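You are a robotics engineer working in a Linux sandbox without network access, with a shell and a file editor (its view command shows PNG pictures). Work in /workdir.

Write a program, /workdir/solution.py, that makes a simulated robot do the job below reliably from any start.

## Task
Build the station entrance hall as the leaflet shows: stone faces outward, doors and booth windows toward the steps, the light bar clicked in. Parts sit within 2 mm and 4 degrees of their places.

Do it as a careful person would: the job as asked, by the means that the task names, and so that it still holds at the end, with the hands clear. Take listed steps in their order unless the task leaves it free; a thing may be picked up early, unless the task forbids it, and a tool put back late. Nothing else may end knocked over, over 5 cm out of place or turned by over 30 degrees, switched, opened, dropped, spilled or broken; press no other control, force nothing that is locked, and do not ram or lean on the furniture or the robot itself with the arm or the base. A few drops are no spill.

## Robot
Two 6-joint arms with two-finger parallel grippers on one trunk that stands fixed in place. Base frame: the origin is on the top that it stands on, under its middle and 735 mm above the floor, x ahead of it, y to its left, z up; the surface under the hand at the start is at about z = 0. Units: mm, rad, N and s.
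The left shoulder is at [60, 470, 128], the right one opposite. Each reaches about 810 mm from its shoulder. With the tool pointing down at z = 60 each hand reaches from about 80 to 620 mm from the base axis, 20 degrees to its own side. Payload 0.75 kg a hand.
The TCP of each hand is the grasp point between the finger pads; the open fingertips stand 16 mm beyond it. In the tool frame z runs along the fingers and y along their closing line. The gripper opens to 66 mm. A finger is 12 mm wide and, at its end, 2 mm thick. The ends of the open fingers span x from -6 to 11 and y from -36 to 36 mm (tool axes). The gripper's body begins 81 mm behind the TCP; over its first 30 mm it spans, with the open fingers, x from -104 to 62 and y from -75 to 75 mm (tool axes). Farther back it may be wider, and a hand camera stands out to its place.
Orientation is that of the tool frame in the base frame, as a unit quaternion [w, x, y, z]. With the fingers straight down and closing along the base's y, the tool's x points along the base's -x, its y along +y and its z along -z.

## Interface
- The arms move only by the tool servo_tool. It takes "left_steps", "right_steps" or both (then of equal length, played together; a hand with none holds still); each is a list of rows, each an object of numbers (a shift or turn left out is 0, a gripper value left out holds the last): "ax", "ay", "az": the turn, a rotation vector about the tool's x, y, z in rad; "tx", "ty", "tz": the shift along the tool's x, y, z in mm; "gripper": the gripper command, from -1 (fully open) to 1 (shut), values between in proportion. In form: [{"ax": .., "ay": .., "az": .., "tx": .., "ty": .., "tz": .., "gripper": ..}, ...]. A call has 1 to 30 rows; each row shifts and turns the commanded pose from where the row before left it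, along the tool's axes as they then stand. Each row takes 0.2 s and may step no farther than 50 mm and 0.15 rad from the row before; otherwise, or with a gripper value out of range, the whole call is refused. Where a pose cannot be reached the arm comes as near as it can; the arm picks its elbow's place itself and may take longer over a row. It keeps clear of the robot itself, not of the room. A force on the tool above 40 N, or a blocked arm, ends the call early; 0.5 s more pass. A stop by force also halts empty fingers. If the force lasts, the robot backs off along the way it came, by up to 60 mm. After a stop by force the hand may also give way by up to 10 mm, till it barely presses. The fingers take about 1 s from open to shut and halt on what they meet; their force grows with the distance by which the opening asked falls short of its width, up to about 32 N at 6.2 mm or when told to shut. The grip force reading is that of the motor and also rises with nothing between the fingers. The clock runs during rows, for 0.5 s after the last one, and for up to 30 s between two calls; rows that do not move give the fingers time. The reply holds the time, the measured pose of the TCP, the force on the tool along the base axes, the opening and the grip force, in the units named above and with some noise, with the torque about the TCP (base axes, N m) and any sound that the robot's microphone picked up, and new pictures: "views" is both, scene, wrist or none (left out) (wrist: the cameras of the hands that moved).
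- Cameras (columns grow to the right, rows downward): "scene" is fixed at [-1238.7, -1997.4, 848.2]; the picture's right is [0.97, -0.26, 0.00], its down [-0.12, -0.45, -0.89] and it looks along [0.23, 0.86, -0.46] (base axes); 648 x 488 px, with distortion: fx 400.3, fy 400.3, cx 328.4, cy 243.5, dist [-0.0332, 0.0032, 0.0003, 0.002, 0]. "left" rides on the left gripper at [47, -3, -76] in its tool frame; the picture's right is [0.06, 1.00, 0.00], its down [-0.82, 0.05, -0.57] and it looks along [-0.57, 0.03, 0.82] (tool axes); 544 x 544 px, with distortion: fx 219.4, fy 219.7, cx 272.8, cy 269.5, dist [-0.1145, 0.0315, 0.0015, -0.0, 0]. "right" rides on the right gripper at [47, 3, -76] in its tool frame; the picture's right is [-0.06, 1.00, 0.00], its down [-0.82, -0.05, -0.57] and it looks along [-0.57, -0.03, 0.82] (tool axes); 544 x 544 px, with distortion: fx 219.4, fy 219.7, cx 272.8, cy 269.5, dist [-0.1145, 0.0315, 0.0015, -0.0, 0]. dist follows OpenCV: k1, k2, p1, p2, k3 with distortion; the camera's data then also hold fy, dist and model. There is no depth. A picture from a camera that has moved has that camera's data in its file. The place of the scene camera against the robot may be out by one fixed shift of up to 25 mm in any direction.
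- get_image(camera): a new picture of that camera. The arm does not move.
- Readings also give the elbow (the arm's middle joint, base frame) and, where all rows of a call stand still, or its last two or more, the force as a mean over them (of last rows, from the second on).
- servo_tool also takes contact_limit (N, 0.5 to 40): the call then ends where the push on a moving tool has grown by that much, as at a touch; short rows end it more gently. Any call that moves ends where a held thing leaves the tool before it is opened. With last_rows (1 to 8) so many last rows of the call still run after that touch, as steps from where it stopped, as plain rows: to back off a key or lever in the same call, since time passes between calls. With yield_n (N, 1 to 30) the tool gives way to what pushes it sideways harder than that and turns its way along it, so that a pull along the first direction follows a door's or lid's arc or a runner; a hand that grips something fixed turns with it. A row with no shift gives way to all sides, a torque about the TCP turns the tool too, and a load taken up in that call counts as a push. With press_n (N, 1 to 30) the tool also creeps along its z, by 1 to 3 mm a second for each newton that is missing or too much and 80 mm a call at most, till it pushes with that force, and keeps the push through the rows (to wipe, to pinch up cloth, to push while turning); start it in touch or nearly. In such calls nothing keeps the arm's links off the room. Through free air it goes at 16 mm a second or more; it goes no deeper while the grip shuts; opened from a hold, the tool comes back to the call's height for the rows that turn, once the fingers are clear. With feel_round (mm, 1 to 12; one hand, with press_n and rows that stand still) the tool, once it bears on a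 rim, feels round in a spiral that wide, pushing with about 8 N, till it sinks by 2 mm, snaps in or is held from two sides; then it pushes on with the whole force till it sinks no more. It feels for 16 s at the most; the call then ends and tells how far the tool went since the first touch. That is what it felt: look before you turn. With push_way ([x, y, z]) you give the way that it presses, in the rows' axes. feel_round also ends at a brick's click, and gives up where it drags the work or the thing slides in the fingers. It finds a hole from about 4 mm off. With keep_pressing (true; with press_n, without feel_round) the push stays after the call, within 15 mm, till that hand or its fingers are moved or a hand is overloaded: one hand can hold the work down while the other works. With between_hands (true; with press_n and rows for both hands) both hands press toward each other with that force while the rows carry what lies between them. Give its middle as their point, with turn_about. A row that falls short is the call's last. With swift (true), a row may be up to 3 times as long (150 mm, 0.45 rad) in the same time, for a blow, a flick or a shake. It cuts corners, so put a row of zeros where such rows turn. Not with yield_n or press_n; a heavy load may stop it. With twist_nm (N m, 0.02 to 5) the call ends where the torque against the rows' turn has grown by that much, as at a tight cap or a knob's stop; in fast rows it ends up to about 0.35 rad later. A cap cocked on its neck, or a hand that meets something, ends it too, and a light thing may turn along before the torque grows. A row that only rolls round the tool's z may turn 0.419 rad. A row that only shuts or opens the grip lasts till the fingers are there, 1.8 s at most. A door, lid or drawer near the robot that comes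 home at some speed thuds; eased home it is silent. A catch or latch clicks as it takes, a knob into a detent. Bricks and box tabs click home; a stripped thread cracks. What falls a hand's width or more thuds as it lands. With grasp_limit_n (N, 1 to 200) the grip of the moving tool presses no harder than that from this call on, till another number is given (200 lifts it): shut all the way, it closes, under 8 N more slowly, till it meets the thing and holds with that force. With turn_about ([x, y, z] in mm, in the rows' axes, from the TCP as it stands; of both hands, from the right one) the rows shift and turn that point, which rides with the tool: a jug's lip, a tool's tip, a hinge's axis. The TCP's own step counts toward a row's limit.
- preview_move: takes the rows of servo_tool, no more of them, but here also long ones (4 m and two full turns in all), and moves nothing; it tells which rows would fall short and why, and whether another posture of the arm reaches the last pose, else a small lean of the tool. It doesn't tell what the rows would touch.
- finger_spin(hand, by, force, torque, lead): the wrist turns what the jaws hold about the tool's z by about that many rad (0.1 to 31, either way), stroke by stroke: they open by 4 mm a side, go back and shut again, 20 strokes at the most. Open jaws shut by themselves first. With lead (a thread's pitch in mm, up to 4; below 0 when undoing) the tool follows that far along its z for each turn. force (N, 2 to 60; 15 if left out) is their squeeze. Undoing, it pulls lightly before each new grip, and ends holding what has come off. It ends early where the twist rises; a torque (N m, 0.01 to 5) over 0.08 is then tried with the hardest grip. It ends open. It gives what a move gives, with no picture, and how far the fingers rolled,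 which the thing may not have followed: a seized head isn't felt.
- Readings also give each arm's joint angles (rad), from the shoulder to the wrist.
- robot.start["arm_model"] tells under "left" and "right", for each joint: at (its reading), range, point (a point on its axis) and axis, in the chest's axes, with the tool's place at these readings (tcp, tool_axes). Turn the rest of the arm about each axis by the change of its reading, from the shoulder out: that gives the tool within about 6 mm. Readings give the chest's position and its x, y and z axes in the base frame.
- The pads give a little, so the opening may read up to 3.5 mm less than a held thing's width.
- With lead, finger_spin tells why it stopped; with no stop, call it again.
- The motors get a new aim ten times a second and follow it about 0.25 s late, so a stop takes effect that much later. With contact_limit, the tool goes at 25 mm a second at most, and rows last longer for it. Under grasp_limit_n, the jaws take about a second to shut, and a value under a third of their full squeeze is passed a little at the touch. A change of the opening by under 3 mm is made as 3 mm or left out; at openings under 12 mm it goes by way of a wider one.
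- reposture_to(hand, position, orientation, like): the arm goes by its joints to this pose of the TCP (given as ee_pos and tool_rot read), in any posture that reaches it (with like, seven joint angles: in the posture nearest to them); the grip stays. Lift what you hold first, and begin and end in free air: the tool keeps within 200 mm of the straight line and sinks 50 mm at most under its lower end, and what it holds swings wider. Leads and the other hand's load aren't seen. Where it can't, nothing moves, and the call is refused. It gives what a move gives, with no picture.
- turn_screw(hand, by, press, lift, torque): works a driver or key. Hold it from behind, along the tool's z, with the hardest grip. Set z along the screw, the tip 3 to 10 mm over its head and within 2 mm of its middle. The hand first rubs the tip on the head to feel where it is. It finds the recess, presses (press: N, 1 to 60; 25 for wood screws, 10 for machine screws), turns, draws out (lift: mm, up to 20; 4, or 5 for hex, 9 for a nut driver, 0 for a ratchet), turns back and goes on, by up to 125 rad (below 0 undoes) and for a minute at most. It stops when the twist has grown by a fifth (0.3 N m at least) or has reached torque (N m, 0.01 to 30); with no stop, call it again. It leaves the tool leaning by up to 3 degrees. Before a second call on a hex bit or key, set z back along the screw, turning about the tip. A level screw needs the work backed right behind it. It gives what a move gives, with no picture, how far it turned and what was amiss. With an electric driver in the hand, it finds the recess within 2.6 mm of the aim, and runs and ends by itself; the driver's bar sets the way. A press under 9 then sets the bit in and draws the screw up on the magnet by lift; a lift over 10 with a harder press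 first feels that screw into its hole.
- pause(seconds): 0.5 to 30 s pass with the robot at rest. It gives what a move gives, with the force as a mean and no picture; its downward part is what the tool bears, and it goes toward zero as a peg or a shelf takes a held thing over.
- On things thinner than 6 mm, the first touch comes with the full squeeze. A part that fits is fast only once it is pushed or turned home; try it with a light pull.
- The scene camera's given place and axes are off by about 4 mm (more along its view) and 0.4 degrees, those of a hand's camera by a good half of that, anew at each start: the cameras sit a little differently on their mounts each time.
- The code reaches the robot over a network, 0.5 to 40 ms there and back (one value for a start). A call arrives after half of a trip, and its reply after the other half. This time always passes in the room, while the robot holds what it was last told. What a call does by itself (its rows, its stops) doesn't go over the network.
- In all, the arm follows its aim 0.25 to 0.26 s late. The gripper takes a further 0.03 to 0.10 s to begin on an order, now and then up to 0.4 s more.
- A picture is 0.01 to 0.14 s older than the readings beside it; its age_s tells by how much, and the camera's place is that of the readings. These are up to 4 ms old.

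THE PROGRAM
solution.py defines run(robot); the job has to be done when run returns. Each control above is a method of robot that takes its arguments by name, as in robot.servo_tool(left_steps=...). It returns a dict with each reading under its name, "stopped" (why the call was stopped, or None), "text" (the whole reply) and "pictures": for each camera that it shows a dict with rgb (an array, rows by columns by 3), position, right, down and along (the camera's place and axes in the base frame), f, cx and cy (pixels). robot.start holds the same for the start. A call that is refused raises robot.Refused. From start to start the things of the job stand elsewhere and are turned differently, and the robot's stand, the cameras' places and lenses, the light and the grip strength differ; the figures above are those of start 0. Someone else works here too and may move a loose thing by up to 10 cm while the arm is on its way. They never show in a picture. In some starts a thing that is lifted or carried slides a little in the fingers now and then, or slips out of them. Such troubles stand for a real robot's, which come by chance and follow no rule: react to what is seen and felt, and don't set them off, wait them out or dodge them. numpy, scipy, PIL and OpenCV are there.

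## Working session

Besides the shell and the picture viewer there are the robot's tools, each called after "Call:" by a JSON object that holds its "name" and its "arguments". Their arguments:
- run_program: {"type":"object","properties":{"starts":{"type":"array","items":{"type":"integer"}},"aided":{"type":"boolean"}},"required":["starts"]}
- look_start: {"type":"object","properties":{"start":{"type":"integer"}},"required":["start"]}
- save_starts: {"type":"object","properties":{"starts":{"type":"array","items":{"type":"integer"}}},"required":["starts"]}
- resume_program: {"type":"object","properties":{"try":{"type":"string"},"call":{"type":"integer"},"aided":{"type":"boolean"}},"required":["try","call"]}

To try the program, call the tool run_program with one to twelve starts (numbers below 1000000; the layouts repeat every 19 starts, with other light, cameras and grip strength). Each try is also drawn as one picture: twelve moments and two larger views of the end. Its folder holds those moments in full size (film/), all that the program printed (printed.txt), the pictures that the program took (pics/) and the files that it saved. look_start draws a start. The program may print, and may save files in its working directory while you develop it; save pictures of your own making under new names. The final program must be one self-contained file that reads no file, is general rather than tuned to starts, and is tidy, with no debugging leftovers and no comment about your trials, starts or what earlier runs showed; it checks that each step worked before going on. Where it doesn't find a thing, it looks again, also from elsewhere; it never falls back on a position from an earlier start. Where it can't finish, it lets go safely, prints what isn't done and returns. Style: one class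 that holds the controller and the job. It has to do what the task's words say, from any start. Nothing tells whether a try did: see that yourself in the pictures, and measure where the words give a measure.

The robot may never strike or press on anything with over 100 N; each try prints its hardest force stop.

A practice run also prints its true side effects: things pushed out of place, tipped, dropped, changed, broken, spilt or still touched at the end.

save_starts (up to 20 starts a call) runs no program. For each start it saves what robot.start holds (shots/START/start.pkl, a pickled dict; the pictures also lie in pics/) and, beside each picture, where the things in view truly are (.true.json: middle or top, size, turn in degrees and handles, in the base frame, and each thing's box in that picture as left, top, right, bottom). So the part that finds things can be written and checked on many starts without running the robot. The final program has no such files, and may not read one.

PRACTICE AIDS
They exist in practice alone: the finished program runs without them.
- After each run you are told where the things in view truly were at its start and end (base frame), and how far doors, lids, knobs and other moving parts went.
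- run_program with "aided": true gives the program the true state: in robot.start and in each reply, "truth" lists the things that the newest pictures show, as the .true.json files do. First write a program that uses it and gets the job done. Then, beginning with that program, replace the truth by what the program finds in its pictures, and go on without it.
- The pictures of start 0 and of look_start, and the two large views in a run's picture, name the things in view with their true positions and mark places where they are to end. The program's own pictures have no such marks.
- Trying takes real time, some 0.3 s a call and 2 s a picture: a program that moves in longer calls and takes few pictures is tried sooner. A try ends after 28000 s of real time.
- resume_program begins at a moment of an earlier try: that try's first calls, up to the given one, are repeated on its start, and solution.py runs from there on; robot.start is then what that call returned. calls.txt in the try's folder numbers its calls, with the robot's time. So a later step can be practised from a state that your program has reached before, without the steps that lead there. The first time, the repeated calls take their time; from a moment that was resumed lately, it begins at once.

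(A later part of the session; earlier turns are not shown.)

```bash
cd /workdir && sed -n 1720,2100p solution.py
```

```text
        return np.linalg.norm(carry(arm.hold @ inverse(arm.grip.hold), PAD_MIDDLE) - PAD_MIDDLE)

    def sights(self, views, learn=True):
        """These views, set against the plate and the placed parts, whose poses are measured anew."""
        placed = [thing for thing in self.things if thing.done]
        for thing in placed:
            thing.prior, thing.info = thing.place, SOCKET_SLACK if thing.base is self.plate else STOREY_SLACK
        fit(views, [self.plate] + placed, self.scenery + self.things)
        for thing in placed:
            thing.info = None
            thing.doubted |= thing.shape.high[2] > 90 and thing.count > 20 and thing.share < 0.38
        for view in views:
            if learn and view.count > 50 and view.share > 0.55:
                self.learn(view)
            view.prior, view.info = view.T, np.linalg.inv(view.spread + 0.2 * MODEL_NOISE)
        return views

    def gauge(self, thing, views, close, wide):
        """Measures a thing: close to where it should be, or else within the wide spread; returns the views."""
        form, others = thing.shape, self.scenery + [other for other in self.things if other is not thing]

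        def attempt(T, info):
            trial = body(form, T, info, views=[Record(**vars(view)) for view in views])
            fit(trial.views, [trial], others, by_hue=True)
            return trial

        def vary(parents, scale):
            return jittered(parents, np.linalg.inv(wide) * (0.4 * scale) ** 2, self.random)

        for view in views:
            digest(view, others)
        tries, T = [attempt(thing.T, close), attempt(thing.T, wide)], thing.T
        for _ in range(4 if len(views) > 1 else 0):
            last, T = T, evolve(vary(np.tile(T, (800, 1, 1)), 3.5),
                                lambda poses, thin: evidence(views, form, poses, thin)[0], vary, 8)
            tries.append(attempt(T, close))
            if np.linalg.norm(offset(T, last)[:3]) < 8 or tries[0].share > 0.65:
                break
        if len(views) > 2:
            tries += [attempt(T, 4 * wide) for T in vary(np.tile(thing.T, (12, 1, 1)), 2.5)]
        poses = np.array([trial.T for trial in tries])
        gains, areas = evidence(views, form, poses)
        slides = np.array([offset(T, thing.T) for T in poses])
        sunk = np.maximum(-1 - clearance(np.array([carry(T, form.probes) for T in poses]), others, 1.0), 0)
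        merits = ([trial.share for trial in tries] + 0.08 * gains / (areas.mean() + 1) - 0.04 * sunk
                  - 0.004 * np.minimum((slides @ wide * slides).sum(1), 15))
        merits[0] += 0.03 if len(views) > 1 else 0.2
        best = tries[merits.argmax()]
        thing.T, thing.share = best.T, best.share
        return best.views

    def play(self, arm, info):
        """The covariance of the held part's pose, from the tightness of its pinch in the tool's axes."""
        T = self.tool(arm)
        pads = lever(carry(T, PAD_MIDDLE), arm.held.T) @ np.kron(np.eye(2), T[:3, :3])
        return pads @ np.linalg.inv(info) @ pads.T

    def gauge_held(self, arm, arms, touching=False, twice=False):
        """Measures how a part lies between the pads, where it can slide and pivot; False if it doesn't show.

        Where the result is in doubt, or if asked to, the left camera looks a second time from elsewhere.
        """
        thing, earlier = arm.held, []
        while True:
            views = self.sights([self.snap(each) for each in arms], not touching) + earlier
            if len(arms) > 1 and max(view.share for view in views) < 0.35:
                self.adrift = True
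                raise RuntimeError('the plate is no longer where it was')
            thing.T = views[0].T @ inverse(self.eye(arm)) @ squared(self.eye(arm) @ arm.seen, arm.grip)
            camera, corners = lever(views[0].T[:3, 3], thing.T), carry(thing.T, thing.shape.box)
            camera = camera @ np.linalg.inv(views[0].info) @ camera.T
            firm, slid = (np.linalg.inv(self.play(arm, info) + camera) for info in (FIRM, SLID))
            eye = self.gauge(thing, views, firm, slid)[0].T
            doubt = twice or thing.share < 0.42 or np.abs(carry(thing.T, thing.shape.box) - corners).max() > 3
            if len(views) != 2 or not doubt or self.watch(self.tool(arm) @ arm.hold, views[1:]) is not self.arms:
                break
            earlier = views[1:]
        if thing.share > FAINT:
            arm.hold, arm.seen = inverse(self.tool(arm)) @ thing.T, inverse(eye) @ thing.T
        thing.T = self.tool(arm) @ arm.hold
        return thing.share > FAINT

    def watch(self, T, earlier=()):
        """Brings the left camera to where it tells most about the part in the right hand, once that is at T.

        It keeps away from where earlier views were taken. Returns the arms whose cameras see the part.
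        """
        thing, spots = self.right.held, []
        others = self.scenery + [other for other in self.things if other is not thing]
        low = (self.straight(self.right, self.tool(self.right), T @ inverse(self.right.hold)) or [self.right.q])[-1]

        def insight(view):
            line = outline(view, body(thing.shape, T), others)
            J = leverage(line, line.thing)
            return J.T * line.span @ J

        known = np.linalg.inv(self.play(self.right, SLID)) + sum(map(insight, [self.blank(self.right, low), *earlier]))
        weights = np.r_[1, 1, 0.3, 0, 0, thing.shape.high[0] ** 2]
        for q, place in self.viewpoints(self.left, carry(T, thing.shape.middle * (1, 1, 0.5)),
                                        (240, 280, 340, 420), None, (35, 50, 65), range(-80, 81, 20)):
            view = self.blank(self.left, q, low)
            room = min(self.room(self.left, [q])[0], clearance(cloud(view.screens[:4])[None], view.screens[4:])[0])
            if room > 28 and nearness(place, [each.T[:3, 3] for each in earlier]) > 90:
                spots.append((np.diag(np.linalg.inv(known + insight(view))) @ weights, q))
        for _, q in sorted(spots, key=lambda spot: spot[0])[:6]:
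            if self.travel(self.left, q):
                return self.arms
        return [self.right]

    def carry_to(self, arm, T):
        q = self.readings_for(arm, T @ inverse(arm.hold))
        if q is None or not (self.travel(arm, q) or self.go_home(arm) and self.travel(arm, q)):
            raise RuntimeError(f'there is no clear way for the {arm.held.shape.name}')
        self.check_grip(arm)

    def release(self, arm):
        """Eases the arm, opens the fingers and draws them off upward."""
        self.send(arm, [arm.q + FRICTION_MIDDLE])
        self.grip(arm, arm.grip.opening)
        arm.held = None
        self.glide(arm, shifted(self.tool(arm), Z * 30), 8)

    def set_down(self, arm, T):
        self.carry_to(arm, shifted(T, Z * 28))
        self.gauge_held(arm, [arm])
        self.bring(arm, shifted(T, Z * 5), rest=1)
        self.bring(arm, shifted(T, -Z * 2), 3, rest=1, touching=True)
        arm.held.T = self.grounded(arm.held.shape, arm.held.T[None])[0]
        self.deposits.append(arm.held.T[:3, 3])
        self.release(arm)

    def peck(self, arm, goal, depth, lead, shy):
        """Feels lightly for the seat with the held part; True once its foot is well past the rim.

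        The aim leads the goal sideways by lead, which is adjusted to the miss. Coming up, the part draws back by shy.
        """
        for push in (1.5, 3.2, 4.6):
            self.bring(arm, shifted(goal, Z * (depth - push) + lead), rest=1, touching=True)
            miss = offset(arm.held.T, goal)[:3]
            if miss[2] < depth - 2.3:
                return True
            if arm.force[2] > 5.5 or (np.abs(miss[:2]).max() > 1.3 and miss[2] > depth - 0.7):
                break
        lead[:2] = np.clip(lead - 0.25 * miss, -1.5, 1.5)[:2]
        self.bring(arm, shifted(goal, Z * (depth + 3) + lead + shy))
        return False

    def press(self, arm, forces):
        """Bears straight down with these forces in turn, till a snap is heard, and eases off; True after a snap."""
        start, (T, points, axes) = self.tool(arm), chain(arm.name, arm.q)
        J = jacobian(points, axes, T[:3, 3])
        give = -J[2] / STIFFNESS
        aim, heard = arm.q + FRICTION_MIDDLE + FRICTION_BAND * np.clip(give / 0.0003, -1, 1), []
        for force in forces:
            stopped = self.send(arm, [aim + give * force], rest=2)
            heard.append('snap' in self.reply['text'] or 'click' in self.reply['text'])
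            if stopped or any(heard[:-1]):
                break
            aim = aim - 0.6 * np.linalg.solve(J, offset(self.tool(arm), start) * (1, 1, 0, 1, 1, 1))
        self.send(arm, [arm.q + FRICTION_MIDDLE + 0.5 * give], rest=1)
        return any(heard)

    def seat(self, step, base, place):
        """Sets the part in the right hand into its place on the base, shy of a close neighbour, and lets it go."""
        arm, thing = self.right, self.right.held
        thing.base, thing.place, clicked = base, place, step.form is not BAR

        def goal(height=0):
            return shifted(base.T @ inverse(base.place) @ place, Z * height)

        def home(aside, above):
            bounds = np.array([aside, above, 4]) * (2.3 if step.form is BAR else 1)  # its snap vouches for the bar
            return clicked and thing.share > FAINT and (misfit(step.form, thing.T, goal()) < bounds).all()

        def check(twice=False):
            if not self.gauge_held(arm, arms, twice=twice) or self.slide(arm) > MOST_SLIDE:
                raise RuntimeError(f'the {step.form.name} does not sit well in the fingers')

        entries = [shifted(goal(step.depth + 22), base.T[:3, 1] * aside) for aside in (0, -9, 9)]
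        shafts = [np.vstack([carry(T, thing.shape.probes) + Z * up for up in (-16, 30, 75)]) for T in entries]
        entry = entries[clearance(np.array(shafts), self.obstacles(arm), 5.0).argmax()]
        self.carry_to(arm, entry)
        arms = self.watch(goal(step.depth + 4))
        check()
        self.bring(arm, shifted(entry, -Z * 16))
        lead, shy = 0.6 * inward(arm.name, goal()), offset(entry, entries[0])[:3] / 8
        for count, aside in enumerate(PECKS):
            self.bring(arm, shifted(goal(step.depth + 4), shy), rest=1)
            check(count % 3 == 2)
            aside = aside + shy * max(-aside @ shy, 0) / 2.5
            if any(self.peck(arm, shifted(goal(), aside), step.depth, lead, shy) for _ in range(2)):
                self.bring(arm, goal(), 3, touching=True)
                clicked |= self.press(arm, [4] if clicked else range(4, 34, 4))
                self.gauge_held(arm, arms, True)
                if home(3, 3):
                    break
                self.bring(arm, shifted(thing.T, Z * (step.depth + 4)))
                check()
        else:
            raise RuntimeError(f'the {step.form.name} does not go into its place')
        if base is not self.plate and step.form is not DOME or step.form is FRAME:
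            self.centre(arm, arms)
        self.release(arm)
        for again in (False, True):
            views = self.close_views(thing) if again else [self.snap(each) for each in arms]
            thing.T = goal()
            views = self.gauge(thing, self.sights(views), tightness(0.7, 0.7), tightness(3, 4))
            if step.form is BOOTH and marks(views, thing)[0] < -0.5:
                thing.T, thing.front = thing.T @ HALF_TURN, 3
            elif home(2.5, 2.2):
                thing.done, thing.doubted = step, False
                return
        raise RuntimeError(f'the {step.form.name} has not stayed in its place')

    def verify(self, thing):
        """Looks again at a wall or column that no longer shows in its place; a knocked one counts as loose."""
        step, thing.done, thing.doubted, thing.T = thing.done, False, False, thing.place
        self.gauge(thing, self.sights(self.close_views(thing)), SOCKET_SLACK, tightness(2, (12, 12, 2)))
        aside, above, tilt = misfit(thing.shape, thing.T, thing.place)
        if thing.share < 0.3 or aside > 3 or above > 3 or tilt > 4:
            raise RuntimeError(f'the {step.form.name} has been knocked')
        thing.done = step

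    def centre(self, arm, arms):
        """The upper storeys sway on the walls and columns: leads them back over the plate by the held part."""
        thing = arm.held
        for _ in range(4):
            if misfit(thing.shape, thing.T, thing.place)[0] < 0.8:
                break
            self.bring(arm, shifted(thing.place, Z * offset(thing.T, thing.place)[2]), rest=1)
            self.gauge_held(arm, arms, True)

    # ---- the job

    def pending(self):
        return [step for step in STEPS if all(thing.done is not step for thing in self.things)]

    def step_for(self, form):
        return next(step for step in self.pending() if step.form is form)

    def scene_at(self, form):
        """The other parts as they will stand when the turn of this shape has come."""
        index = [step is self.step_for(form) for step in STEPS].index(True)
        return ([body(step.form, self.plate.T @ site_of(step), done=step) for step in STEPS[:index]]
                + [thing for thing in self.things if any(thing.shape is step.form for step in STEPS[index + 1:])])

    def back_off(self, arm):
        """Draws the hand up out of a tight spot, as straight as the arm can."""
        T = self.tool(arm)
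        cramped = nearness(T[:3, 3], SHOULDER[arm.name]) < 230
        for up, back in ((25, -8 * cramped), (25, 12), (25, -15), (12, 25)):
            goal = shifted(T, Z * up + inward(arm.name, T) * back)
            if self.straight(arm, T, goal, 8) is not None:
                self.glide(arm, goal, 8)
                break

    def recover(self):
        """After a trouble: puts down what is still held, and takes both hands out of the way."""
        for arm in self.arms:
            if arm.held is not None and arm.held.done:
                self.release(arm)
            if arm.held is not None and arm.opening < 0.55 * arm.width:
                arm.held.T, arm.held = self.landed(arm.held.shape, arm.held.T), None
            if arm.held is None and arm.opening < 40:
                self.grip(arm, arm.opening + 2 * FINGER_GAP + 3)
            if self.room(arm, [arm.q])[0] < 10:
                self.back_off(arm)
        for arm in self.arms:
            if arm.held is not None:
                self.park(self.other(arm))
                places = (T for rest in [UPRIGHT] + rests_of(arm.held.shape) for T in self.spare_places(arm.held, rest)
                          if self.access(arm, arm.held, T, arm.grip) < EASY
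                          and self.readings_for(arm, shifted(T, Z * 28) @ inverse(arm.hold)) is not None)
                self.set_down(arm, next(places, arm.origin) if self.go_home(arm) else arm.origin)
        self.park(self.left)

    def fetch(self, thing, early=False):
        """Takes up a part and returns its place; or sets it on a spare one, as always if early, and returns None."""
        form, grip = thing.shape, None
        self.park(self.left)
        goals = turns_of(form, self.plate.T @ site_of(self.step_for(form)))
        for arm, grip, T, final in islice(self.plans(thing, goals, self.scene_at(form) if early else None), 200):
            if all(grip is not other for other in self.spurned) and self.grasp(arm, thing, grip):
                if self.bring(arm, shifted(self.tool(arm) @ arm.hold, Z * HOVER)):
                    self.release(arm)
                    raise RuntimeError(f'the {form.name} does not come up')
                if not final:
                    self.set_down(arm, T)
                return T if final else None
        if not early:
            self.reserve, self.spurned = self.reserve / 2, []
            if grip is None or self.reserve < 1:
                self.unblock(thing)
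        raise RuntimeError(f'no grip was found for the {form.name}')

    def unblock(self, thing):
        """Sets aside the loose part that is most in the way of a grip on the thing."""
        near = []
        for other in self.things:
            distance = nearness(carry(thing.T, thing.shape.middle), cloud([other]))
            if other is not thing and not other.done and distance < 110:
                frees = self.handy(thing, thing.T, [third for third in self.things if third is not other])
                near.append((distance - 110 * frees, other))
        for _, other in sorted(near, key=lambda pair: pair[0])[:1]:
            found = other if other.racked else self.inspect(other)
            if found is not None:
                found.racked = False
                self.fetch(found, early=True)

    def make_way(self, form):
        """Brings out a part of the upper storeys if the walls would shut it in."""
        if any(not self.handy(thing, thing.T, self.scene_at(form)) and self.handy(thing, thing.T)
               for thing in self.things if thing.shape is form):
            self.fetch(self.loose(form), early=True)

    def install(self):
        """Sets in the part for the first open step; False if it has only been brought nearer."""
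        if self.adrift:
            self.follow_board()
        for thing in self.things:
            if thing.done and thing.doubted and any(step.form is FRAME for step in self.pending()):
                self.verify(thing)
        step = self.pending()[0]
        base = next(thing for thing in [self.plate] + self.things if thing.shape is step.base)
        place = self.fetch(self.loose(step.form))
        if place is not None:
            self.seat(step, base, place)
        self.reserve, self.standard, self.mirages, self.spurned = RESERVE, FAIR, {}, []
        return place is not None

    def straighten(self, bound):
        """Checks that the upper storeys stand over the plate; if not, leads them back by the roof and returns False."""
        views = [self.look(arm, self.plate.T[:3, 3] + Z * 80, (300, 340, 390), bearing * DEG, (40, 55))
                 for arm, bearings in ((self.left, (-90, -45)), (self.right, (-10, 40, 90))) for bearing in bearings]
        self.sights([view for view in views if view is not None], False)
        storeys = [next(thing for thing in self.things if thing.shape is form) for form in (FRAME, ROOF, TURRET, DOME)]
        if max(np.linalg.norm(offset(thing.T, thing.place)[:2]) for thing in storeys) < bound:
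            return True
        arm, roof = self.right, storeys[1]
        grips = [(grip.cost + self.access(arm, roof, roof.T, grip), grip) for grip in grips_of(ROOF) if grip.cost < 1]
        for cost, grip in sorted(grips, key=lambda pair: pair[0]):
            if cost < np.inf and self.grasp(arm, roof, grip):
                arms = self.watch(roof.T)
                self.gauge_held(arm, arms, True)
                self.centre(arm, arms)
                self.release(arm)
                break
        return False

    def persist(self, tries, task, *args):
        """Repeats a task while it runs into trouble or returns False, clearing up before each try."""
        for _ in range(tries):
            try:
                self.recover()
                if task(*args) is not False:
                    return True
            except (RuntimeError, ValueError, self.robot.Refused) as trouble:
                print(f'Setback: {trouble}.')
        return False

    def build(self):
        if self.persist(3, self.set_up):
            for step in STEPS * 2:
                if site_of(step)[2, 3] > 0:
                    self.persist(1, self.make_way, step.form)
            for _ in STEPS * 2:
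                if not self.pending() or not self.persist(12, self.install):
                    break
            if not self.pending() and not any(self.persist(2, self.straighten, bound) for bound in (1.1, 1.4, 1.8)):
                print('Not done: the upper storeys stand off the middle of the plate.')
        self.persist(3, self.park, self.right)
        for step in self.pending():
            print(f'Not done: the {step.form.name} is not in its place.')


def run(robot):
    Builder(robot).build()
```

Call:
{"name": "run_program", "arguments": {"starts": [172,173,174,175,176,177,178,179,180,184,186,188], "aided": false}}

```text
start 172: the program ran to its end; ended at 1770 s after 1090 calls; force stops 0; side effects: none; picture: runs/052_start172/film.png
truly, at the start (base frame, mm): window wall middle [405.0, 35.0, 59.0], turned -90.0 degrees; door wall middle [350.0, 35.0, 59.0], turned -90.0 degrees; short side wall middle [295.0, 85.0, 59.0], turned -90.0 degrees; double bench middle [451.0, 42.0, 18.0], turned -148.0 degrees; short side wall middle [295.0, -15.0, 59.0], turned -90.0 degrees; double bench middle [221.0, -244.0, 18.0], turned -32.0 degrees; ticket booth middle [132.0, -203.0, 18.0], turned 57.0 degrees; column middle [235.0, 135.0, 62.0], turned -90.0 degrees; column middle [235.0, 95.0, 62.0], turned -90.0 degrees; column middle [235.0, 55.0, 62.0], turned -90.0 degrees; column middle [235.0, 15.0, 62.0], turned -90.0 degrees; column middle [235.0, -25.0, 62.0], turned -90.0 degrees; column middle [235.0, -65.0, 62.0], turned -90.0 degrees; ceiling frame middle [283.0, -474.0, 20.0], turned 93.0 degrees; gabled roof middle [474.0, -539.0, 31.0], turned -40.0 degrees; clock turret middle [312.0, -70.0, 31.0], turned -68.0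 degrees
truly, at the end (base frame, mm): window wall middle [402.0, -200.0, 66.0], turned 90.0 degrees; door wall middle [337.0, -200.0, 66.0], turned -90.0 degrees; short side wall middle [370.0, -280.0, 66.0], turned 0.0 degrees; short side wall middle [369.0, -120.0, 66.0], turned -180.0 degrees; column middle [303.0, -120.0, 69.0], turned 90.0 degrees; column middle [303.0, -152.0, 69.0], turned 90.0 degrees; column middle [303.0, -184.0, 69.0], turned 90.0 degrees; column middle [303.0, -216.0, 69.0], turned -90.0 degrees; column middle [303.0, -248.0, 69.0], turned -90.0 degrees; column middle [303.0, -280.0, 69.0], turned 180.0 degrees; ceiling frame middle [351.0, -200.0, 127.0], turned -90.0 degrees; gabled roof middle [351.0, -200.0, 155.0], turned 90.0 degrees; clock turret middle [351.0, -200.0, 193.0], turned 0.0 degrees; dome middle [351.0, -200.0, 223.0], turned -96.0 degrees; stepped podium middle [342.0, -200.0, 15.0], turned -90.0 degrees; green project board middle [450.0, -200.0, 8.0], turned -90.0 degrees
Setback: the bench is no longer where it was.
Setback: the bench is no longer where it was.
Setback: the window wall has left the fingers.
Setback: the bench is no longer where it was.

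start 173: the program ran to its end; ended at 1531 s after 992 calls; force stops 0; side effects: none; picture: runs/052_start173/film.png
truly, at the start (base frame, mm): window wall middle [405.0, 35.0, 59.0], turned -90.0 degrees; door wall middle [350.0, 35.0, 59.0], turned -90.0 degrees; short side wall middle [295.0, 85.0, 59.0], turned -90.0 degrees; double bench middle [183.0, -33.0, 15.0], turned -16.0 degrees; short side wall middle [295.0, -15.0, 59.0], turned -90.0 degrees; ticket booth middle [55.0, -101.0, 18.0], turned -177.0 degrees; column middle [235.0, 135.0, 62.0], turned -90.0 degrees; column middle [235.0, 95.0, 62.0], turned -90.0 degrees; column middle [235.0, 55.0, 62.0], turned -90.0 degrees; column middle [235.0, 15.0, 62.0], turned -90.0 degrees; column middle [235.0, -25.0, 62.0], turned -90.0 degrees; column middle [235.0, -65.0, 62.0], turned -90.0 degrees; ceiling frame middle [268.0, -415.0, 20.0], turned 77.0 degrees; gabled roof middle [430.0, -450.0, 31.0], turned -90.0 degrees; clock turret middle [467.0, 52.0, 31.0], turned -75.0 degrees; dome middle [438.0, -323.0, 24.0], turned 99.0 degrees
truly, at the end (base frame, mm): window wall middle [401.0, -200.0, 66.0], turned 90.0 degrees; door wall middle [337.0, -200.0, 66.0], turned -90.0 degrees; short side wall middle [370.0, -280.0, 66.0], turned 0.0 degrees; short side wall middle [369.0, -120.0, 66.0], turned 180.0 degrees; column middle [303.0, -120.0, 69.0], turned 90.0 degrees; column middle [303.0, -152.0, 69.0], turned 90.0 degrees; column middle [303.0, -184.0, 69.0], turned -90.0 degrees; column middle [303.0, -216.0, 69.0], turned -90.0 degrees; column middle [303.0, -248.0, 69.0], turned -90.0 degrees; column middle [303.0, -280.0, 69.0], turned 180.0 degrees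; ceiling frame middle [352.0, -201.0, 127.0], turned -90.0 degrees; gabled roof middle [352.0, -200.0, 155.0], turned -90.0 degrees; clock turret middle [352.0, -201.0, 193.0], turned 0.0 degrees; dome middle [352.0, -201.0, 223.0], turned 97.0 degrees; stepped podium middle [342.0, -200.0, 15.0], turned -90.0 degrees; green project board middle [450.0, -200.0, 8.0], turned -90.0 degrees

start 174: the program ran to its end; ended at 1878 s after 1231 calls; force stops 0; side effects: none; picture: runs/052_start174/film.png
truly, at the start (base frame, mm): window wall middle [405.0, 35.0, 59.0], turned -90.0 degrees; door wall middle [350.0, 35.0, 59.0], turned -90.0 degrees; short side wall middle [295.0, 85.0, 59.0], turned -90.0 degrees; double bench middle [152.0, -70.0, 9.0], turned 110.0 degrees; short side wall middle [295.0, -15.0, 59.0], turned -90.0 degrees; double bench middle [218.0, -293.0, 18.0], turned -105.0 degrees; ticket booth middle [247.0, -118.0, 27.0], turned 96.0 degrees; column middle [235.0, 135.0, 62.0], turned -90.0 degrees; column middle [235.0, 95.0, 62.0], turned -90.0 degrees; column middle [235.0, 55.0, 62.0], turned -90.0 degrees; column middle [235.0, 15.0, 62.0], turned -90.0 degrees; column middle [235.0, -25.0, 62.0], turned -90.0 degrees; column middle [235.0, -65.0, 62.0], turned -90.0 degrees; ceiling frame middle [274.0, -512.0, 20.0], turned -88.0 degrees; gabled roof middle [431.0, -429.0, 31.0], turned -96.0 degrees; clock turret middle [150.0, -149.0, 13.0], turned -178.0 degrees
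truly, at the end (base frame, mm): window wall middle [402.0, -199.0, 66.0], turned 90.0 degrees; door wall middle [338.0, -200.0, 66.0], turned -90.0 degrees; short side wall middle [370.0, -280.0, 66.0], turned 0.0 degrees; short side wall middle [369.0, -120.0, 66.0], turned -180.0 degrees; column middle [303.0, -120.0, 69.0], turned 90.0 degrees; column middle [303.0, -152.0, 69.0], turned 90.0 degrees; column middle [303.0, -184.0, 69.0], turned 90.0 degrees; column middle [303.0, -216.0, 69.0], turned -90.0 degrees; column middle [303.0, -248.0, 69.0], turned -90.0 degrees; column middle [304.0, -280.0, 69.0], turned -180.0 degrees; ceiling frame middle [352.0, -201.0, 127.0], turned -90.0 degrees; gabled roof middle [352.0, -201.0, 155.0], turned 90.0 degrees; clock turret middle [352.0, -200.0, 193.0], turned 0.0 degrees; dome middle [352.0, -200.0, 223.0], turned 104.0 degrees; stepped podium middle [343.0, -200.0, 15.0], turned -90.0 degrees; green project board middle [450.0, -200.0, 8.0], turned -90.0 degrees

start 175: the program ran to its end; ended at 1499 s after 979 calls; force stops 0; side effects: none; picture: runs/052_start175/film.png
truly, at the start (base frame, mm): window wall middle [405.0, 35.0, 59.0], turned -90.0 degrees; door wall middle [350.0, 35.0, 59.0], turned -90.0 degrees; short side wall middle [295.0, 85.0, 59.0], turned -90.0 degrees; double bench middle [203.0, -104.0, 18.0], turned -15.0 degrees; short side wall middle [295.0, -15.0, 59.0], turned -90.0 degrees; double bench middle [101.0, -236.0, 9.0], turned 109.0 degrees; ticket booth middle [194.0, 2.0, 27.0], turned 107.0 degrees; column middle [235.0, 135.0, 62.0], turned -90.0 degrees; column middle [235.0, 95.0, 62.0], turned -90.0 degrees; column middle [235.0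, 55.0, 62.0], turned -90.0 degrees; column middle [235.0, 15.0, 62.0], turned -90.0 degrees; column middle [235.0, -25.0, 62.0], turned -90.0 degrees; column middle [235.0, -65.0, 62.0], turned -90.0 degrees; ceiling frame middle [259.0, -412.0, 20.0], turned 104.0 degrees; gabled roof middle [430.0, -450.0, 31.0], turned -90.0 degrees; clock turret middle [475.0, -82.0, 31.0], turned -90.0 degrees
truly, at the end (base frame, mm): window wall middle [402.0, -200.0, 66.0], turned 90.0 degrees; door wall middle [338.0, -200.0, 66.0], turned -90.0 degrees; short side wall middle [369.0, -280.0, 66.0], turned 0.0 degrees; short side wall middle [370.0, -120.0, 66.0], turned -180.0 degrees; column middle [303.0, -120.0, 69.0], turned 90.0 degrees; column middle [303.0, -152.0, 69.0], turned 90.0 degrees; column middle [303.0, -184.0, 69.0], turned 90.0 degrees; column middle [303.0, -216.0, 69.0], turned -90.0 degrees; column middle [303.0, -248.0, 69.0], turned -90.0 degrees; column middle [303.0, -280.0, 69.0], turned 180.0 degrees; ceiling frame middle [352.0, -200.0, 127.0], turned -90.0 degrees; gabled roof middle [352.0, -200.0, 155.0], turned 90.0 degrees; clock turret middle [352.0, -200.0, 193.0], turned -90.0 degrees; dome middle [352.0, -200.0, 223.0], turned 61.0 degrees; stepped podium middle [343.0, -200.0, 15.0], turned -90.0 degrees; green project board middle [450.0, -200.0, 8.0], turned -90.0 degrees
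Setback: the arm fell short.
Setback: the roof has left the fingers.

start 176: the program ran to its end; ended at 1513 s after 1001 calls; force stops 0; side effects: none; picture: runs/052_start176/film.png
truly, at the start (base frame, mm): window wall middle [405.0, 35.0, 59.0], turned -90.0 degrees; door wall middle [350.0, 35.0, 59.0], turned -90.0 degrees; short side wall middle [295.0, 85.0, 59.0], turned -90.0 degrees; double bench middle [234.0, -189.0, 18.0], turned -17.0 degrees; short side wall middle [295.0, -15.0, 59.0], turned -90.0 degrees; ticket booth middle [135.0, -196.0, 18.0], turned 55.0 degrees; column middle [235.0, 135.0, 62.0], turned -90.0 degrees; column middle [235.0, 95.0, 62.0], turned -90.0 degrees; column middle [235.0, 55.0, 62.0], turned -90.0 degrees; column middle [235.0, 15.0, 62.0], turned -90.0 degrees; column middle [235.0, -25.0, 62.0], turned -90.0 degrees; column middle [235.0, -65.0, 62.0], turned -90.0 degrees; ceiling frame middle [275.0, -435.0, 20.0], turned -90.0 degrees; gabled roof middle [430.0, -450.0, 31.0], turned -90.0 degrees; clock turret middle [460.0, -40.0, 31.0], turned -108.0 degrees; dome middle [177.0, -377.0, 19.0], turned 14.0 degrees
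truly, at the end (base frame, mm): window wall middle [403.0, -199.0, 66.0], turned 90.0 degrees; door wall middle [339.0, -199.0, 66.0], turned -90.0 degrees; short side wall middle [371.0, -279.0, 66.0], turned 0.0 degrees; short side wall middle [370.0, -119.0, 66.0], turned -180.0 degrees; column middle [304.0, -120.0, 69.0], turned 90.0 degrees; column middle [304.0, -152.0, 69.0], turned 90.0 degrees; column middle [304.0, -184.0, 69.0], turned 90.0 degrees; column middle [304.0, -216.0, 69.0], turned -90.0 degrees; column middle [305.0, -248.0, 69.0], turned -90.0 degrees; column middle [304.0, -280.0, 69.0], turned -180.0 degrees; ceiling frame middle [353.0, -200.0, 127.0], turned -90.0 degrees; gabled roof middle [353.0, -200.0, 155.0], turned 90.0 degrees; clock turret middle [353.0, -200.0, 193.0], turned 0.0 degrees; dome middle [353.0, -200.0, 223.0], turned -37.0 degrees; stepped podium middle [343.0, -199.0, 15.0], turned -90.0 degrees; green project board middle [450.0, -200.0, 8.0], turned -90.0 degrees

start 177: the program ran to its end; ended at 1408 s after 913 calls; force stops 0; side effects: none; picture: runs/052_start177/film.png
truly, at the start (base frame, mm): window wall middle [405.0, 35.0, 59.0], turned -90.0 degrees; door wall middle [350.0, 35.0, 59.0], turned -90.0 degrees; short side wall middle [295.0, 85.0, 59.0], turned -90.0 degrees; double bench middle [192.0, -39.0, 18.0], turned -38.0 degrees; short side wall middle [295.0, -15.0, 59.0], turned -90.0 degrees; ticket booth middle [132.0, -129.0, 18.0], turned -55.0 degrees; column middle [235.0, 135.0, 62.0], turned -90.0 degrees; column middle [235.0, 95.0, 62.0], turned -90.0 degrees; column middle [235.0, 55.0, 62.0], turned -90.0 degrees; column middle [235.0, 15.0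, 62.0], turned -90.0 degrees; column middle [235.0, -25.0, 62.0], turned -90.0 degrees; column middle [235.0, -65.0, 62.0], turned -90.0 degrees; ceiling frame middle [275.0, -435.0, 20.0], turned -90.0 degrees; gabled roof middle [414.0, -446.0, 31.0], turned -90.0 degrees; clock turret middle [454.0, 111.0, 31.0], turned 90.0 degrees; dome middle [455.0, -321.0, 24.0], turned -173.0 degrees
truly, at the end (base frame, mm): window wall middle [402.0, -200.0, 66.0], turned 90.0 degrees; door wall middle [338.0, -200.0, 66.0], turned -90.0 degrees; short side wall middle [370.0, -280.0, 66.0], turned 0.0 degrees; short side wall middle [369.0, -120.0, 66.0], turned -180.0 degrees; column middle [303.0, -120.0, 69.0], turned 90.0 degrees; column middle [303.0, -152.0, 69.0], turned 90.0 degrees; column middle [304.0, -184.0, 69.0], turned -90.0 degrees; column middle [304.0, -216.0, 69.0], turned -90.0 degrees; column middle [304.0, -248.0, 69.0], turned -90.0 degrees; column middle [304.0, -280.0, 69.0], turned -180.0 degrees; ceiling frame middle [352.0, -200.0, 127.0], turned -90.0 degrees; gabled roof middle [353.0, -200.0, 155.0], turned 90.0 degrees; clock turret middle [353.0, -200.0, 193.0], turned -90.0 degrees; dome middle [352.0, -200.0, 223.0], turned 104.0 degrees; stepped podium middle [343.0, -200.0, 15.0], turned -90.0 degrees; green project board middle [450.0, -200.0, 8.0], turned -90.0 degrees

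start 178: the program ran to its end; ended at 1716 s after 1145 calls; force stops 0; side effects: none; picture: runs/052_start178/film.png
truly, at the start (base frame, mm): window wall middle [405.0, 35.0, 59.0], turned -90.0 degrees; door wall middle [350.0, 35.0, 59.0], turned -90.0 degrees; short side wall middle [295.0, 85.0, 59.0], turned -90.0 degrees; double bench middle [194.0, 69.0, 18.0], turned 83.0 degrees; short side wall middle [295.0, -15.0, 59.0], turned -90.0 degrees; ticket booth middle [194.0, -198.0, 27.0], turned -55.0 degrees; column middle [235.0, 135.0, 62.0], turned -90.0 degrees; column middle [235.0, 95.0, 62.0], turned -90.0 degrees; column middle [235.0, 55.0, 62.0], turned -90.0 degrees; column middle [235.0, 15.0, 62.0], turned -90.0 degrees; column middle [235.0, -25.0, 62.0], turned -90.0 degrees; column middle [235.0, -65.0, 62.0], turned -90.0 degrees; ceiling frame middle [270.0, -517.0, 20.0], turned -88.0 degrees; gabled roof middle [430.0, -450.0, 31.0], turned -90.0 degrees; clock turret middle [475.0, -82.0, 31.0], turned -90.0 degrees; light bar middle [458.0, -200.0, 13.0], turned -90.0 degrees
truly, at the end (base frame, mm): window wall middle [402.0, -200.0, 66.0], turned 90.0 degrees; door wall middle [338.0, -200.0, 66.0], turned -90.0 degrees; short side wall middle [370.0, -280.0, 66.0], turned 0.0 degrees; short side wall middle [370.0, -120.0, 66.0], turned -180.0 degrees; column middle [303.0, -120.0, 69.0], turned 90.0 degrees; column middle [303.0, -152.0, 69.0], turned 90.0 degrees; column middle [303.0, -184.0, 69.0], turned -90.0 degrees; column middle [303.0, -216.0, 69.0], turned -90.0 degrees; column middle [303.0, -249.0, 69.0], turned -90.0 degrees; column middle [303.0, -280.0, 69.0], turned -180.0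 degrees; ceiling frame middle [352.0, -200.0, 127.0], turned -90.0 degrees; gabled roof middle [351.0, -200.0, 155.0], turned -90.0 degrees; clock turret middle [351.0, -200.0, 193.0], turned 90.0 degrees; dome middle [351.0, -200.0, 223.0], turned 8.0 degrees; stepped podium middle [343.0, -200.0, 15.0], turned -90.0 degrees; green project board middle [450.0, -200.0, 8.0], turned -90.0 degrees

start 179: the program ran to its end; ended at 1463 s after 966 calls; force stops 0; side effects: none; picture: runs/052_start179/film.png
truly, at the start (base frame, mm): window wall middle [405.0, 35.0, 59.0], turned -90.0 degrees; door wall middle [350.0, 35.0, 59.0], turned -90.0 degrees; short side wall middle [295.0, 85.0, 59.0], turned -90.0 degrees; double bench middle [164.0, -172.0, 7.0], turned 115.0 degrees; short side wall middle [295.0, -15.0, 59.0], turned -90.0 degrees; double bench middle [138.0, -361.0, 9.0], turned -14.0 degrees; ticket booth middle [107.0, -132.0, 18.0], turned 67.0 degrees; column middle [235.0, 135.0, 62.0], turned -90.0 degrees; column middle [235.0, 95.0, 62.0], turned -90.0 degrees; column middle [235.0, 55.0, 62.0], turned -90.0 degrees; column middle [235.0, 15.0, 62.0], turned -90.0 degrees; column middle [235.0, -25.0, 62.0], turned -90.0 degrees; column middle [235.0, -65.0, 62.0], turned -90.0 degrees; ceiling frame middle [275.0, -435.0, 20.0], turned -90.0 degrees; gabled roof middle [430.0, -450.0, 31.0], turned -90.0 degrees; clock turret middle [165.0, 16.0, 13.0], turned 11.0 degrees
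truly, at the end (base frame, mm): window wall middle [402.0, -200.0, 66.0], turned 90.0 degrees; door wall middle [337.0, -201.0, 66.0], turned -90.0 degrees; short side wall middle [370.0, -280.0, 66.0], turned 0.0 degrees; short side wall middle [370.0, -120.0, 66.0], turned 180.0 degrees; column middle [303.0, -120.0, 69.0], turned 90.0 degrees; column middle [303.0, -152.0, 69.0], turned 90.0 degrees; column middle [303.0, -184.0, 69.0], turned 90.0 degrees; column middle [303.0, -216.0, 69.0], turned -90.0 degrees; column middle [303.0, -248.0, 69.0], turned -90.0 degrees; column middle [303.0, -280.0, 69.0], turned -180.0 degrees; ceiling frame middle [352.0, -200.0, 127.0], turned -90.0 degrees; gabled roof middle [352.0, -200.0, 155.0], turned -90.0 degrees; clock turret middle [352.0, -200.0, 193.0], turned -180.0 degrees; dome middle [352.0, -200.0, 223.0], turned -90.0 degrees; stepped podium middle [343.0, -200.0, 15.0], turned -90.0 degrees; green project board middle [450.0, -200.0, 8.0], turned -90.0 degrees
Setback: there is no clear way for the turret.

start 180: the program ran to its end; ended at 1551 s after 1006 calls; force stops 1, the hardest at 43 N; side effects: none; picture: runs/052_start180/film.png
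truly, at the start (base frame, mm): window wall middle [405.0, 35.0, 59.0], turned -90.0 degrees; door wall middle [350.0, 35.0, 59.0], turned -90.0 degrees; short side wall middle [295.0, 85.0, 59.0], turned -90.0 degrees; double bench middle [196.0, 52.0, 18.0], turned 21.0 degrees; short side wall middle [295.0, -15.0, 59.0], turned -90.0 degrees; ticket booth middle [159.0, -10.0, 16.0], turned -165.0 degrees; column middle [235.0, 135.0, 62.0], turned -90.0 degrees; column middle [235.0, 95.0, 62.0], turned -90.0 degrees; column middle [235.0, 55.0, 62.0], turned -90.0 degrees; column middle [235.0, 15.0, 62.0], turned -90.0 degrees; column middle [235.0, -25.0, 62.0], turned -90.0 degrees; column middle [235.0, -65.0, 62.0], turned -90.0 degrees; ceiling frame middle [275.0, -435.0, 20.0], turned -90.0 degrees; gabled roof middle [457.0, -493.0, 31.0], turned 2.0 degrees; clock turret middle [467.0, -29.0, 31.0], turned -60.0 degrees; dome middle [158.0, -275.0, 15.0], turned -85.0 degrees
truly, at the end (base frame, mm): window wall middle [402.0, -200.0, 66.0], turned 90.0 degrees; door wall middle [338.0, -200.0, 66.0], turned -90.0 degrees; short side wall middle [370.0, -280.0, 66.0], turned 0.0 degrees; short side wall middle [369.0, -120.0, 66.0], turned -180.0 degrees; column middle [303.0, -120.0, 69.0], turned 90.0 degrees; column middle [303.0, -152.0, 69.0], turned 90.0 degrees; column middle [303.0, -184.0, 69.0], turned -90.0 degrees; column middle [304.0, -216.0, 69.0], turned -90.0 degrees; column middle [304.0, -248.0, 69.0], turned -90.0 degrees; column middle [304.0, -280.0, 69.0], turned -180.0 degrees; ceiling frame middle [352.0, -200.0, 127.0], turned -90.0 degrees; gabled roof middle [352.0, -200.0, 155.0], turned -90.0 degrees; clock turret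 middle [351.0, -200.0, 193.0], turned -90.0 degrees; dome middle [351.0, -200.0, 223.0], turned 85.0 degrees; stepped podium middle [343.0, -200.0, 15.0], turned -90.0 degrees; green project board middle [450.0, -200.0, 8.0], turned -90.0 degrees
Setback: the arm was stopped on its way: stopped in row 9 (right hand): the held thing left the tool; the commanded pose is now the measured one.

start 184: the program ran to its end; ended at 1558 s after 1252 calls; force stops 0; side effects: none; picture: runs/052_start184/film.png
truly, at the start (base frame, mm): window wall middle [405.0, -65.0, 59.0], turned -90.0 degrees; door wall middle [350.0, -65.0, 59.0], turned -90.0 degrees; short side wall middle [295.0, -15.0, 59.0], turned -90.0 degrees; double bench middle [153.0, -215.0, 9.0], turned 119.0 degrees; short side wall middle [295.0, -115.0, 59.0], turned -90.0 degrees; double bench middle [178.0, -330.0, 14.0], turned 50.0 degrees; ticket booth middle [161.0, -280.0, 18.0], turned -56.0 degrees; column middle [235.0, 35.0, 62.0], turned -90.0 degrees; column middle [235.0, -5.0, 62.0], turned -90.0 degrees; column middle [235.0, -45.0, 62.0], turned -90.0 degrees; column middle [235.0, -85.0, 62.0], turned -90.0 degrees; column middle [235.0, -125.0, 62.0], turned -90.0 degrees; column middle [235.0, -165.0, 62.0], turned -90.0 degrees; ceiling frame middle [275.0, -535.0, 20.0], turned -90.0 degrees; gabled roof middle [430.0, -550.0, 31.0], turned -90.0 degrees; clock turret middle [313.0, 121.0, 22.0], turned 66.0 degrees
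truly, at the end (base frame, mm): window wall middle [402.0, -301.0, 66.0], turned 90.0 degrees; door wall middle [337.0, -301.0, 66.0], turned -90.0 degrees; short side wall middle [370.0, -380.0, 66.0], turned 0.0 degrees; short side wall middle [369.0, -221.0, 66.0], turned 180.0 degrees; column middle [303.0, -221.0, 69.0], turned 180.0 degrees; column middle [303.0, -253.0, 69.0], turned -90.0 degrees; column middle [303.0, -285.0, 69.0], turned -90.0 degrees; column middle [303.0, -317.0, 69.0], turned -90.0 degrees; column middle [303.0, -349.0, 69.0], turned -90.0 degrees; column middle [303.0, -381.0, 69.0], turned -180.0 degrees; ceiling frame middle [351.0, -301.0, 127.0], turned -90.0 degrees; gabled roof middle [351.0, -301.0, 155.0], turned 90.0 degrees; clock turret middle [351.0, -301.0, 193.0], turned 90.0 degrees; dome middle [351.0, -301.0, 223.0], turned 114.0 degrees; stepped podium middle [342.0, -301.0, 15.0], turned -90.0 degrees; green project board middle [450.0, -300.0, 8.0], turned -90.0 degrees
Setback: the arm fell short.

start 186: the program ran to its end; ended at 1467 s after 943 calls; force stops 0; side effects: none; picture: runs/052_start186/film.png
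truly, at the start (base frame, mm): window wall middle [405.0, -65.0, 59.0], turned -90.0 degrees; door wall middle [350.0, -65.0, 59.0], turned -90.0 degrees; short side wall middle [295.0, -15.0, 59.0], turned -90.0 degrees; short side wall middle [295.0, -115.0, 59.0], turned -90.0 degrees; double bench middle [144.0, -328.0, 9.0], turned 99.0 degrees; ticket booth middle [146.0, -249.0, 18.0], turned -76.0 degrees; column middle [235.0, 35.0, 62.0], turned -90.0 degrees; column middle [235.0, -5.0, 62.0], turned -90.0 degrees; column middle [235.0, -45.0, 62.0], turned -90.0 degrees; column middle [235.0, -85.0, 62.0], turned -90.0 degrees; column middle [235.0, -125.0, 62.0], turned -90.0 degrees; column middle [235.0, -165.0, 62.0], turned -90.0 degrees; ceiling frame middle [247.0, -516.0, 20.0], turned -107.0 degrees; gabled roof middle [430.0, -550.0, 31.0], turned -90.0 degrees; dome middle [475.0, -412.0, 24.0], turned -90.0 degrees; light bar middle [458.0, -300.0, 13.0], turned -90.0 degrees
truly, at the end (base frame, mm): window wall middle [402.0, -300.0, 66.0], turned 90.0 degrees; door wall middle [338.0, -300.0, 66.0], turned -90.0 degrees; short side wall middle [370.0, -380.0, 66.0], turned 0.0 degrees; short side wall middle [370.0, -220.0, 66.0], turned 180.0 degrees; column middle [304.0, -220.0, 69.0], turned 0.0 degrees; column middle [304.0, -252.0, 69.0], turned -90.0 degrees; column middle [304.0, -284.0, 69.0], turned -90.0 degrees; column middle [303.0, -316.0, 69.0], turned -90.0 degrees; column middle [304.0, -348.0, 69.0], turned -90.0 degrees; column middle [304.0, -380.0, 69.0], turned -180.0 degrees; ceiling frame middle [352.0, -300.0, 127.0], turned -90.0 degrees; gabled roof middle [352.0, -300.0, 155.0], turned -90.0 degrees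; clock turret middle [352.0, -300.0, 193.0], turned 0.0 degrees; dome middle [352.0, -300.0, 223.0], turned -61.0 degrees; stepped podium middle [343.0, -300.0, 15.0], turned -90.0 degrees; green project board middle [450.0, -300.0, 8.0], turned -90.0 degrees

start 188: the program ran to its end; ended at 1708 s after 1205 calls; force stops 0; side effects: none; picture: runs/052_start188/film.png
truly, at the start (base frame, mm): window wall middle [405.0, 35.0, 59.0], turned -90.0 degrees; door wall middle [350.0, 35.0, 59.0], turned -90.0 degrees; short side wall middle [295.0, 85.0, 59.0], turned -90.0 degrees; short side wall middle [295.0, -15.0, 59.0], turned -90.0 degrees; ticket booth middle [448.0, 41.0, 27.0], turned -40.0 degrees; column middle [235.0, 135.0, 62.0], turned -90.0 degrees; column middle [235.0, 95.0, 62.0], turned -90.0 degrees; column middle [235.0, 55.0, 62.0], turned -90.0 degrees; column middle [235.0, 15.0, 62.0], turned -90.0 degrees; column middle [235.0, -25.0, 62.0], turned -90.0 degrees; column middle [235.0, -65.0, 62.0], turned -90.0 degrees; ceiling frame middle [275.0, -435.0, 20.0], turned -90.0 degrees; gabled roof middle [456.0, -531.0, 31.0], turned 155.0 degrees; clock turret middle [366.0, 173.0, 31.0], turned 158.0 degrees; dome middle [231.0, -314.0, 24.0], turned -10.0 degrees; light bar middle [458.0, -200.0, 13.0], turned -90.0 degrees
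truly, at the end (base frame, mm): window wall middle [401.0, -200.0, 66.0], turned 90.0 degrees; door wall middle [337.0, -201.0, 66.0], turned -90.0 degrees; short side wall middle [370.0, -280.0, 66.0], turned 0.0 degrees; short side wall middle [369.0, -120.0, 66.0], turned -180.0 degrees; column middle [303.0, -281.0, 69.0], turned -180.0 degrees; column middle [303.0, -121.0, 69.0], turned 90.0 degrees; column middle [303.0, -153.0, 69.0], turned -90.0 degrees; column middle [303.0, -185.0, 69.0], turned -90.0 degrees; column middle [303.0, -216.0, 69.0], turned -90.0 degrees; column middle [303.0, -248.0, 69.0], turned -90.0 degrees; ceiling frame middle [352.0, -201.0, 127.0], turned -90.0 degrees; gabled roof middle [352.0, -201.0, 155.0], turned 90.0 degrees; clock turret middle [352.0, -201.0, 193.0], turned 180.0 degrees; dome middle [352.0, -201.0, 223.0], turned -7.0 degrees; stepped podium middle [342.0, -200.0, 15.0], turned -90.0 degrees; green project board middle [450.0, -200.0, 8.0], turned -90.0 degrees
Setback: no grip was found for the bench.
Setback: the booth has not stayed in its place.
```

```bash
cd /workdir && python tmp/inner.py 052 booth && python tmp/inner.py 052 bar; for d in runs/052_start*; do echo "$d: $(ls $d | tr '\n' ' ') snaps: $(grep -c -i snap $d/calls.txt)"; done; head -3 runs/052_start180/calls.txt; grep -n -i -E "stop|thud" runs/052_start*/calls.txt | cut -c1-260 | head -20; cat tmp/seq.py | head -30; cat tmp/ids.py | head -20
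```

```text
runs/052_start172: calls.txt film film.png pics printed.txt solution.py  snaps: 0
runs/052_start173: calls.txt film film.png pics printed.txt solution.py  snaps: 0
runs/052_start174: calls.txt film film.png pics printed.txt solution.py  snaps: 0
runs/052_start175: calls.txt film film.png pics printed.txt solution.py  snaps: 0
runs/052_start176: calls.txt film film.png pics printed.txt solution.py  snaps: 0
runs/052_start177: calls.txt film film.png pics printed.txt solution.py  snaps: 0
runs/052_start178: calls.txt film film.png pics printed.txt solution.py  snaps: 0
runs/052_start179: calls.txt film film.png pics printed.txt solution.py  snaps: 0
runs/052_start180: calls.txt film film.png pics printed.txt solution.py  snaps: 0
runs/052_start184: calls.txt film film.png pics printed.txt solution.py  snaps: 0
runs/052_start186: calls.txt film film.png pics printed.txt solution.py  snaps: 0
runs/052_start188: calls.txt film film.png pics printed.txt solution.py  snaps: 0
1 0.1 s preview_move
2 5.7 s servo_tool
3 5.7 s preview_move
"""seq.py RUN side first last n [x y z half]: crops around a world point (by the given camera data)"""
import sys,glob,os,json,cv2,numpy as np
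sys.path.insert(0,'/workdir/dev')
run,side,a,z,n=sys.argv[1],sys.argv[2],*map(int,sys.argv[3:6])
p=np.array(list(map(float,sys.argv[6:9]))) if len(sys.argv)>6 else np.array([352,-200,60.]); half=float(sys.argv[9]) if len(sys.argv)>9 else 150
F=sorted(glob.glob(f'/workdir/runs/{run}/pics/*{side}*.png'),key=lambda f:int(os.path.basename(f).split('_')[0]))
F=[f for f in F if a<=int(os.path.basename(f).split('_')[0])<=z and 'scene' not in f]
out=[]
for f in F:
    j=json.load(open(f[:-3]+'json')); R=np.c_[j['right'],j['down'],j['along']]; P=(p-j['position'])@R
    if P[2]<30: continue
    r=(P[0]**2+P[1]**2)/P[2]**2; g=1-.1145*r+.0315*r*r; u=219.4*P[:2]/P[2]*g+[272.8,269.5]
    if not(20<u[0]<524 and 10<u[1]<380): continue
    out.append((f,u,min(max(half*219/np.linalg.norm(P),30),250)))
if len(out)>n: out=[out[int(i)] for i in np.linspace(0,len(out)-1,n)]
cols=6 if len(out)>12 else 4 if len(out)>6 else 3; S=1280//cols; ims=[]
for f,u,h in out:
    im=cv2.imread(f); s=S/2/h; im=cv2.warpAffine(im,np.array([[-s,0,S/2+s*u[0]],[0,-s,S/2+s*u[1]]]),(S,S),flags=cv2.INTER_CUBIC)
    cv2.putText(im,os.path.basename(f)[:-4],(2,14),0,.5,(0,255,255),1); ims.append(im)
ims+=[ims[0]*0]*(-len(ims)%cols)
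cv2.imwrite('/workdir/tmp/m.png',np.vstack([np.hstack(ims[k:k+cols]) for k in range(0,len(ims),cols)]))
"""ids.py RUN cols scale ids... (whole upper part of the pictures)"""
import sys,glob,cv2,numpy as np
run,cols,s=sys.argv[1],int(sys.argv[2]),float(sys.argv[3]); ims=[]
for i in sys.argv[4:]:
    f=glob.glob('/workdir/runs/%s/pics/%03d_*.png'%(run,int(i)))[0]; im=cv2.imread(f)[40:340,122:422][::-1,::-1]; im=cv2.resize(im,None,fx=s,fy=s,interpolation=cv2.INTER_CUBIC)
    cv2.putText(im,f.split('/')[-1][:-4],(2,14),0,.5,(0,255,255),1); ims.append(im)
ims+=[ims[0]*0]*(-len(ims)%cols)
cv2.imwrite('/workdir/tmp/m.png',np.vstack([np.hstack(ims[k:k+cols]) for k in range(0,len(ims),cols)]))
```

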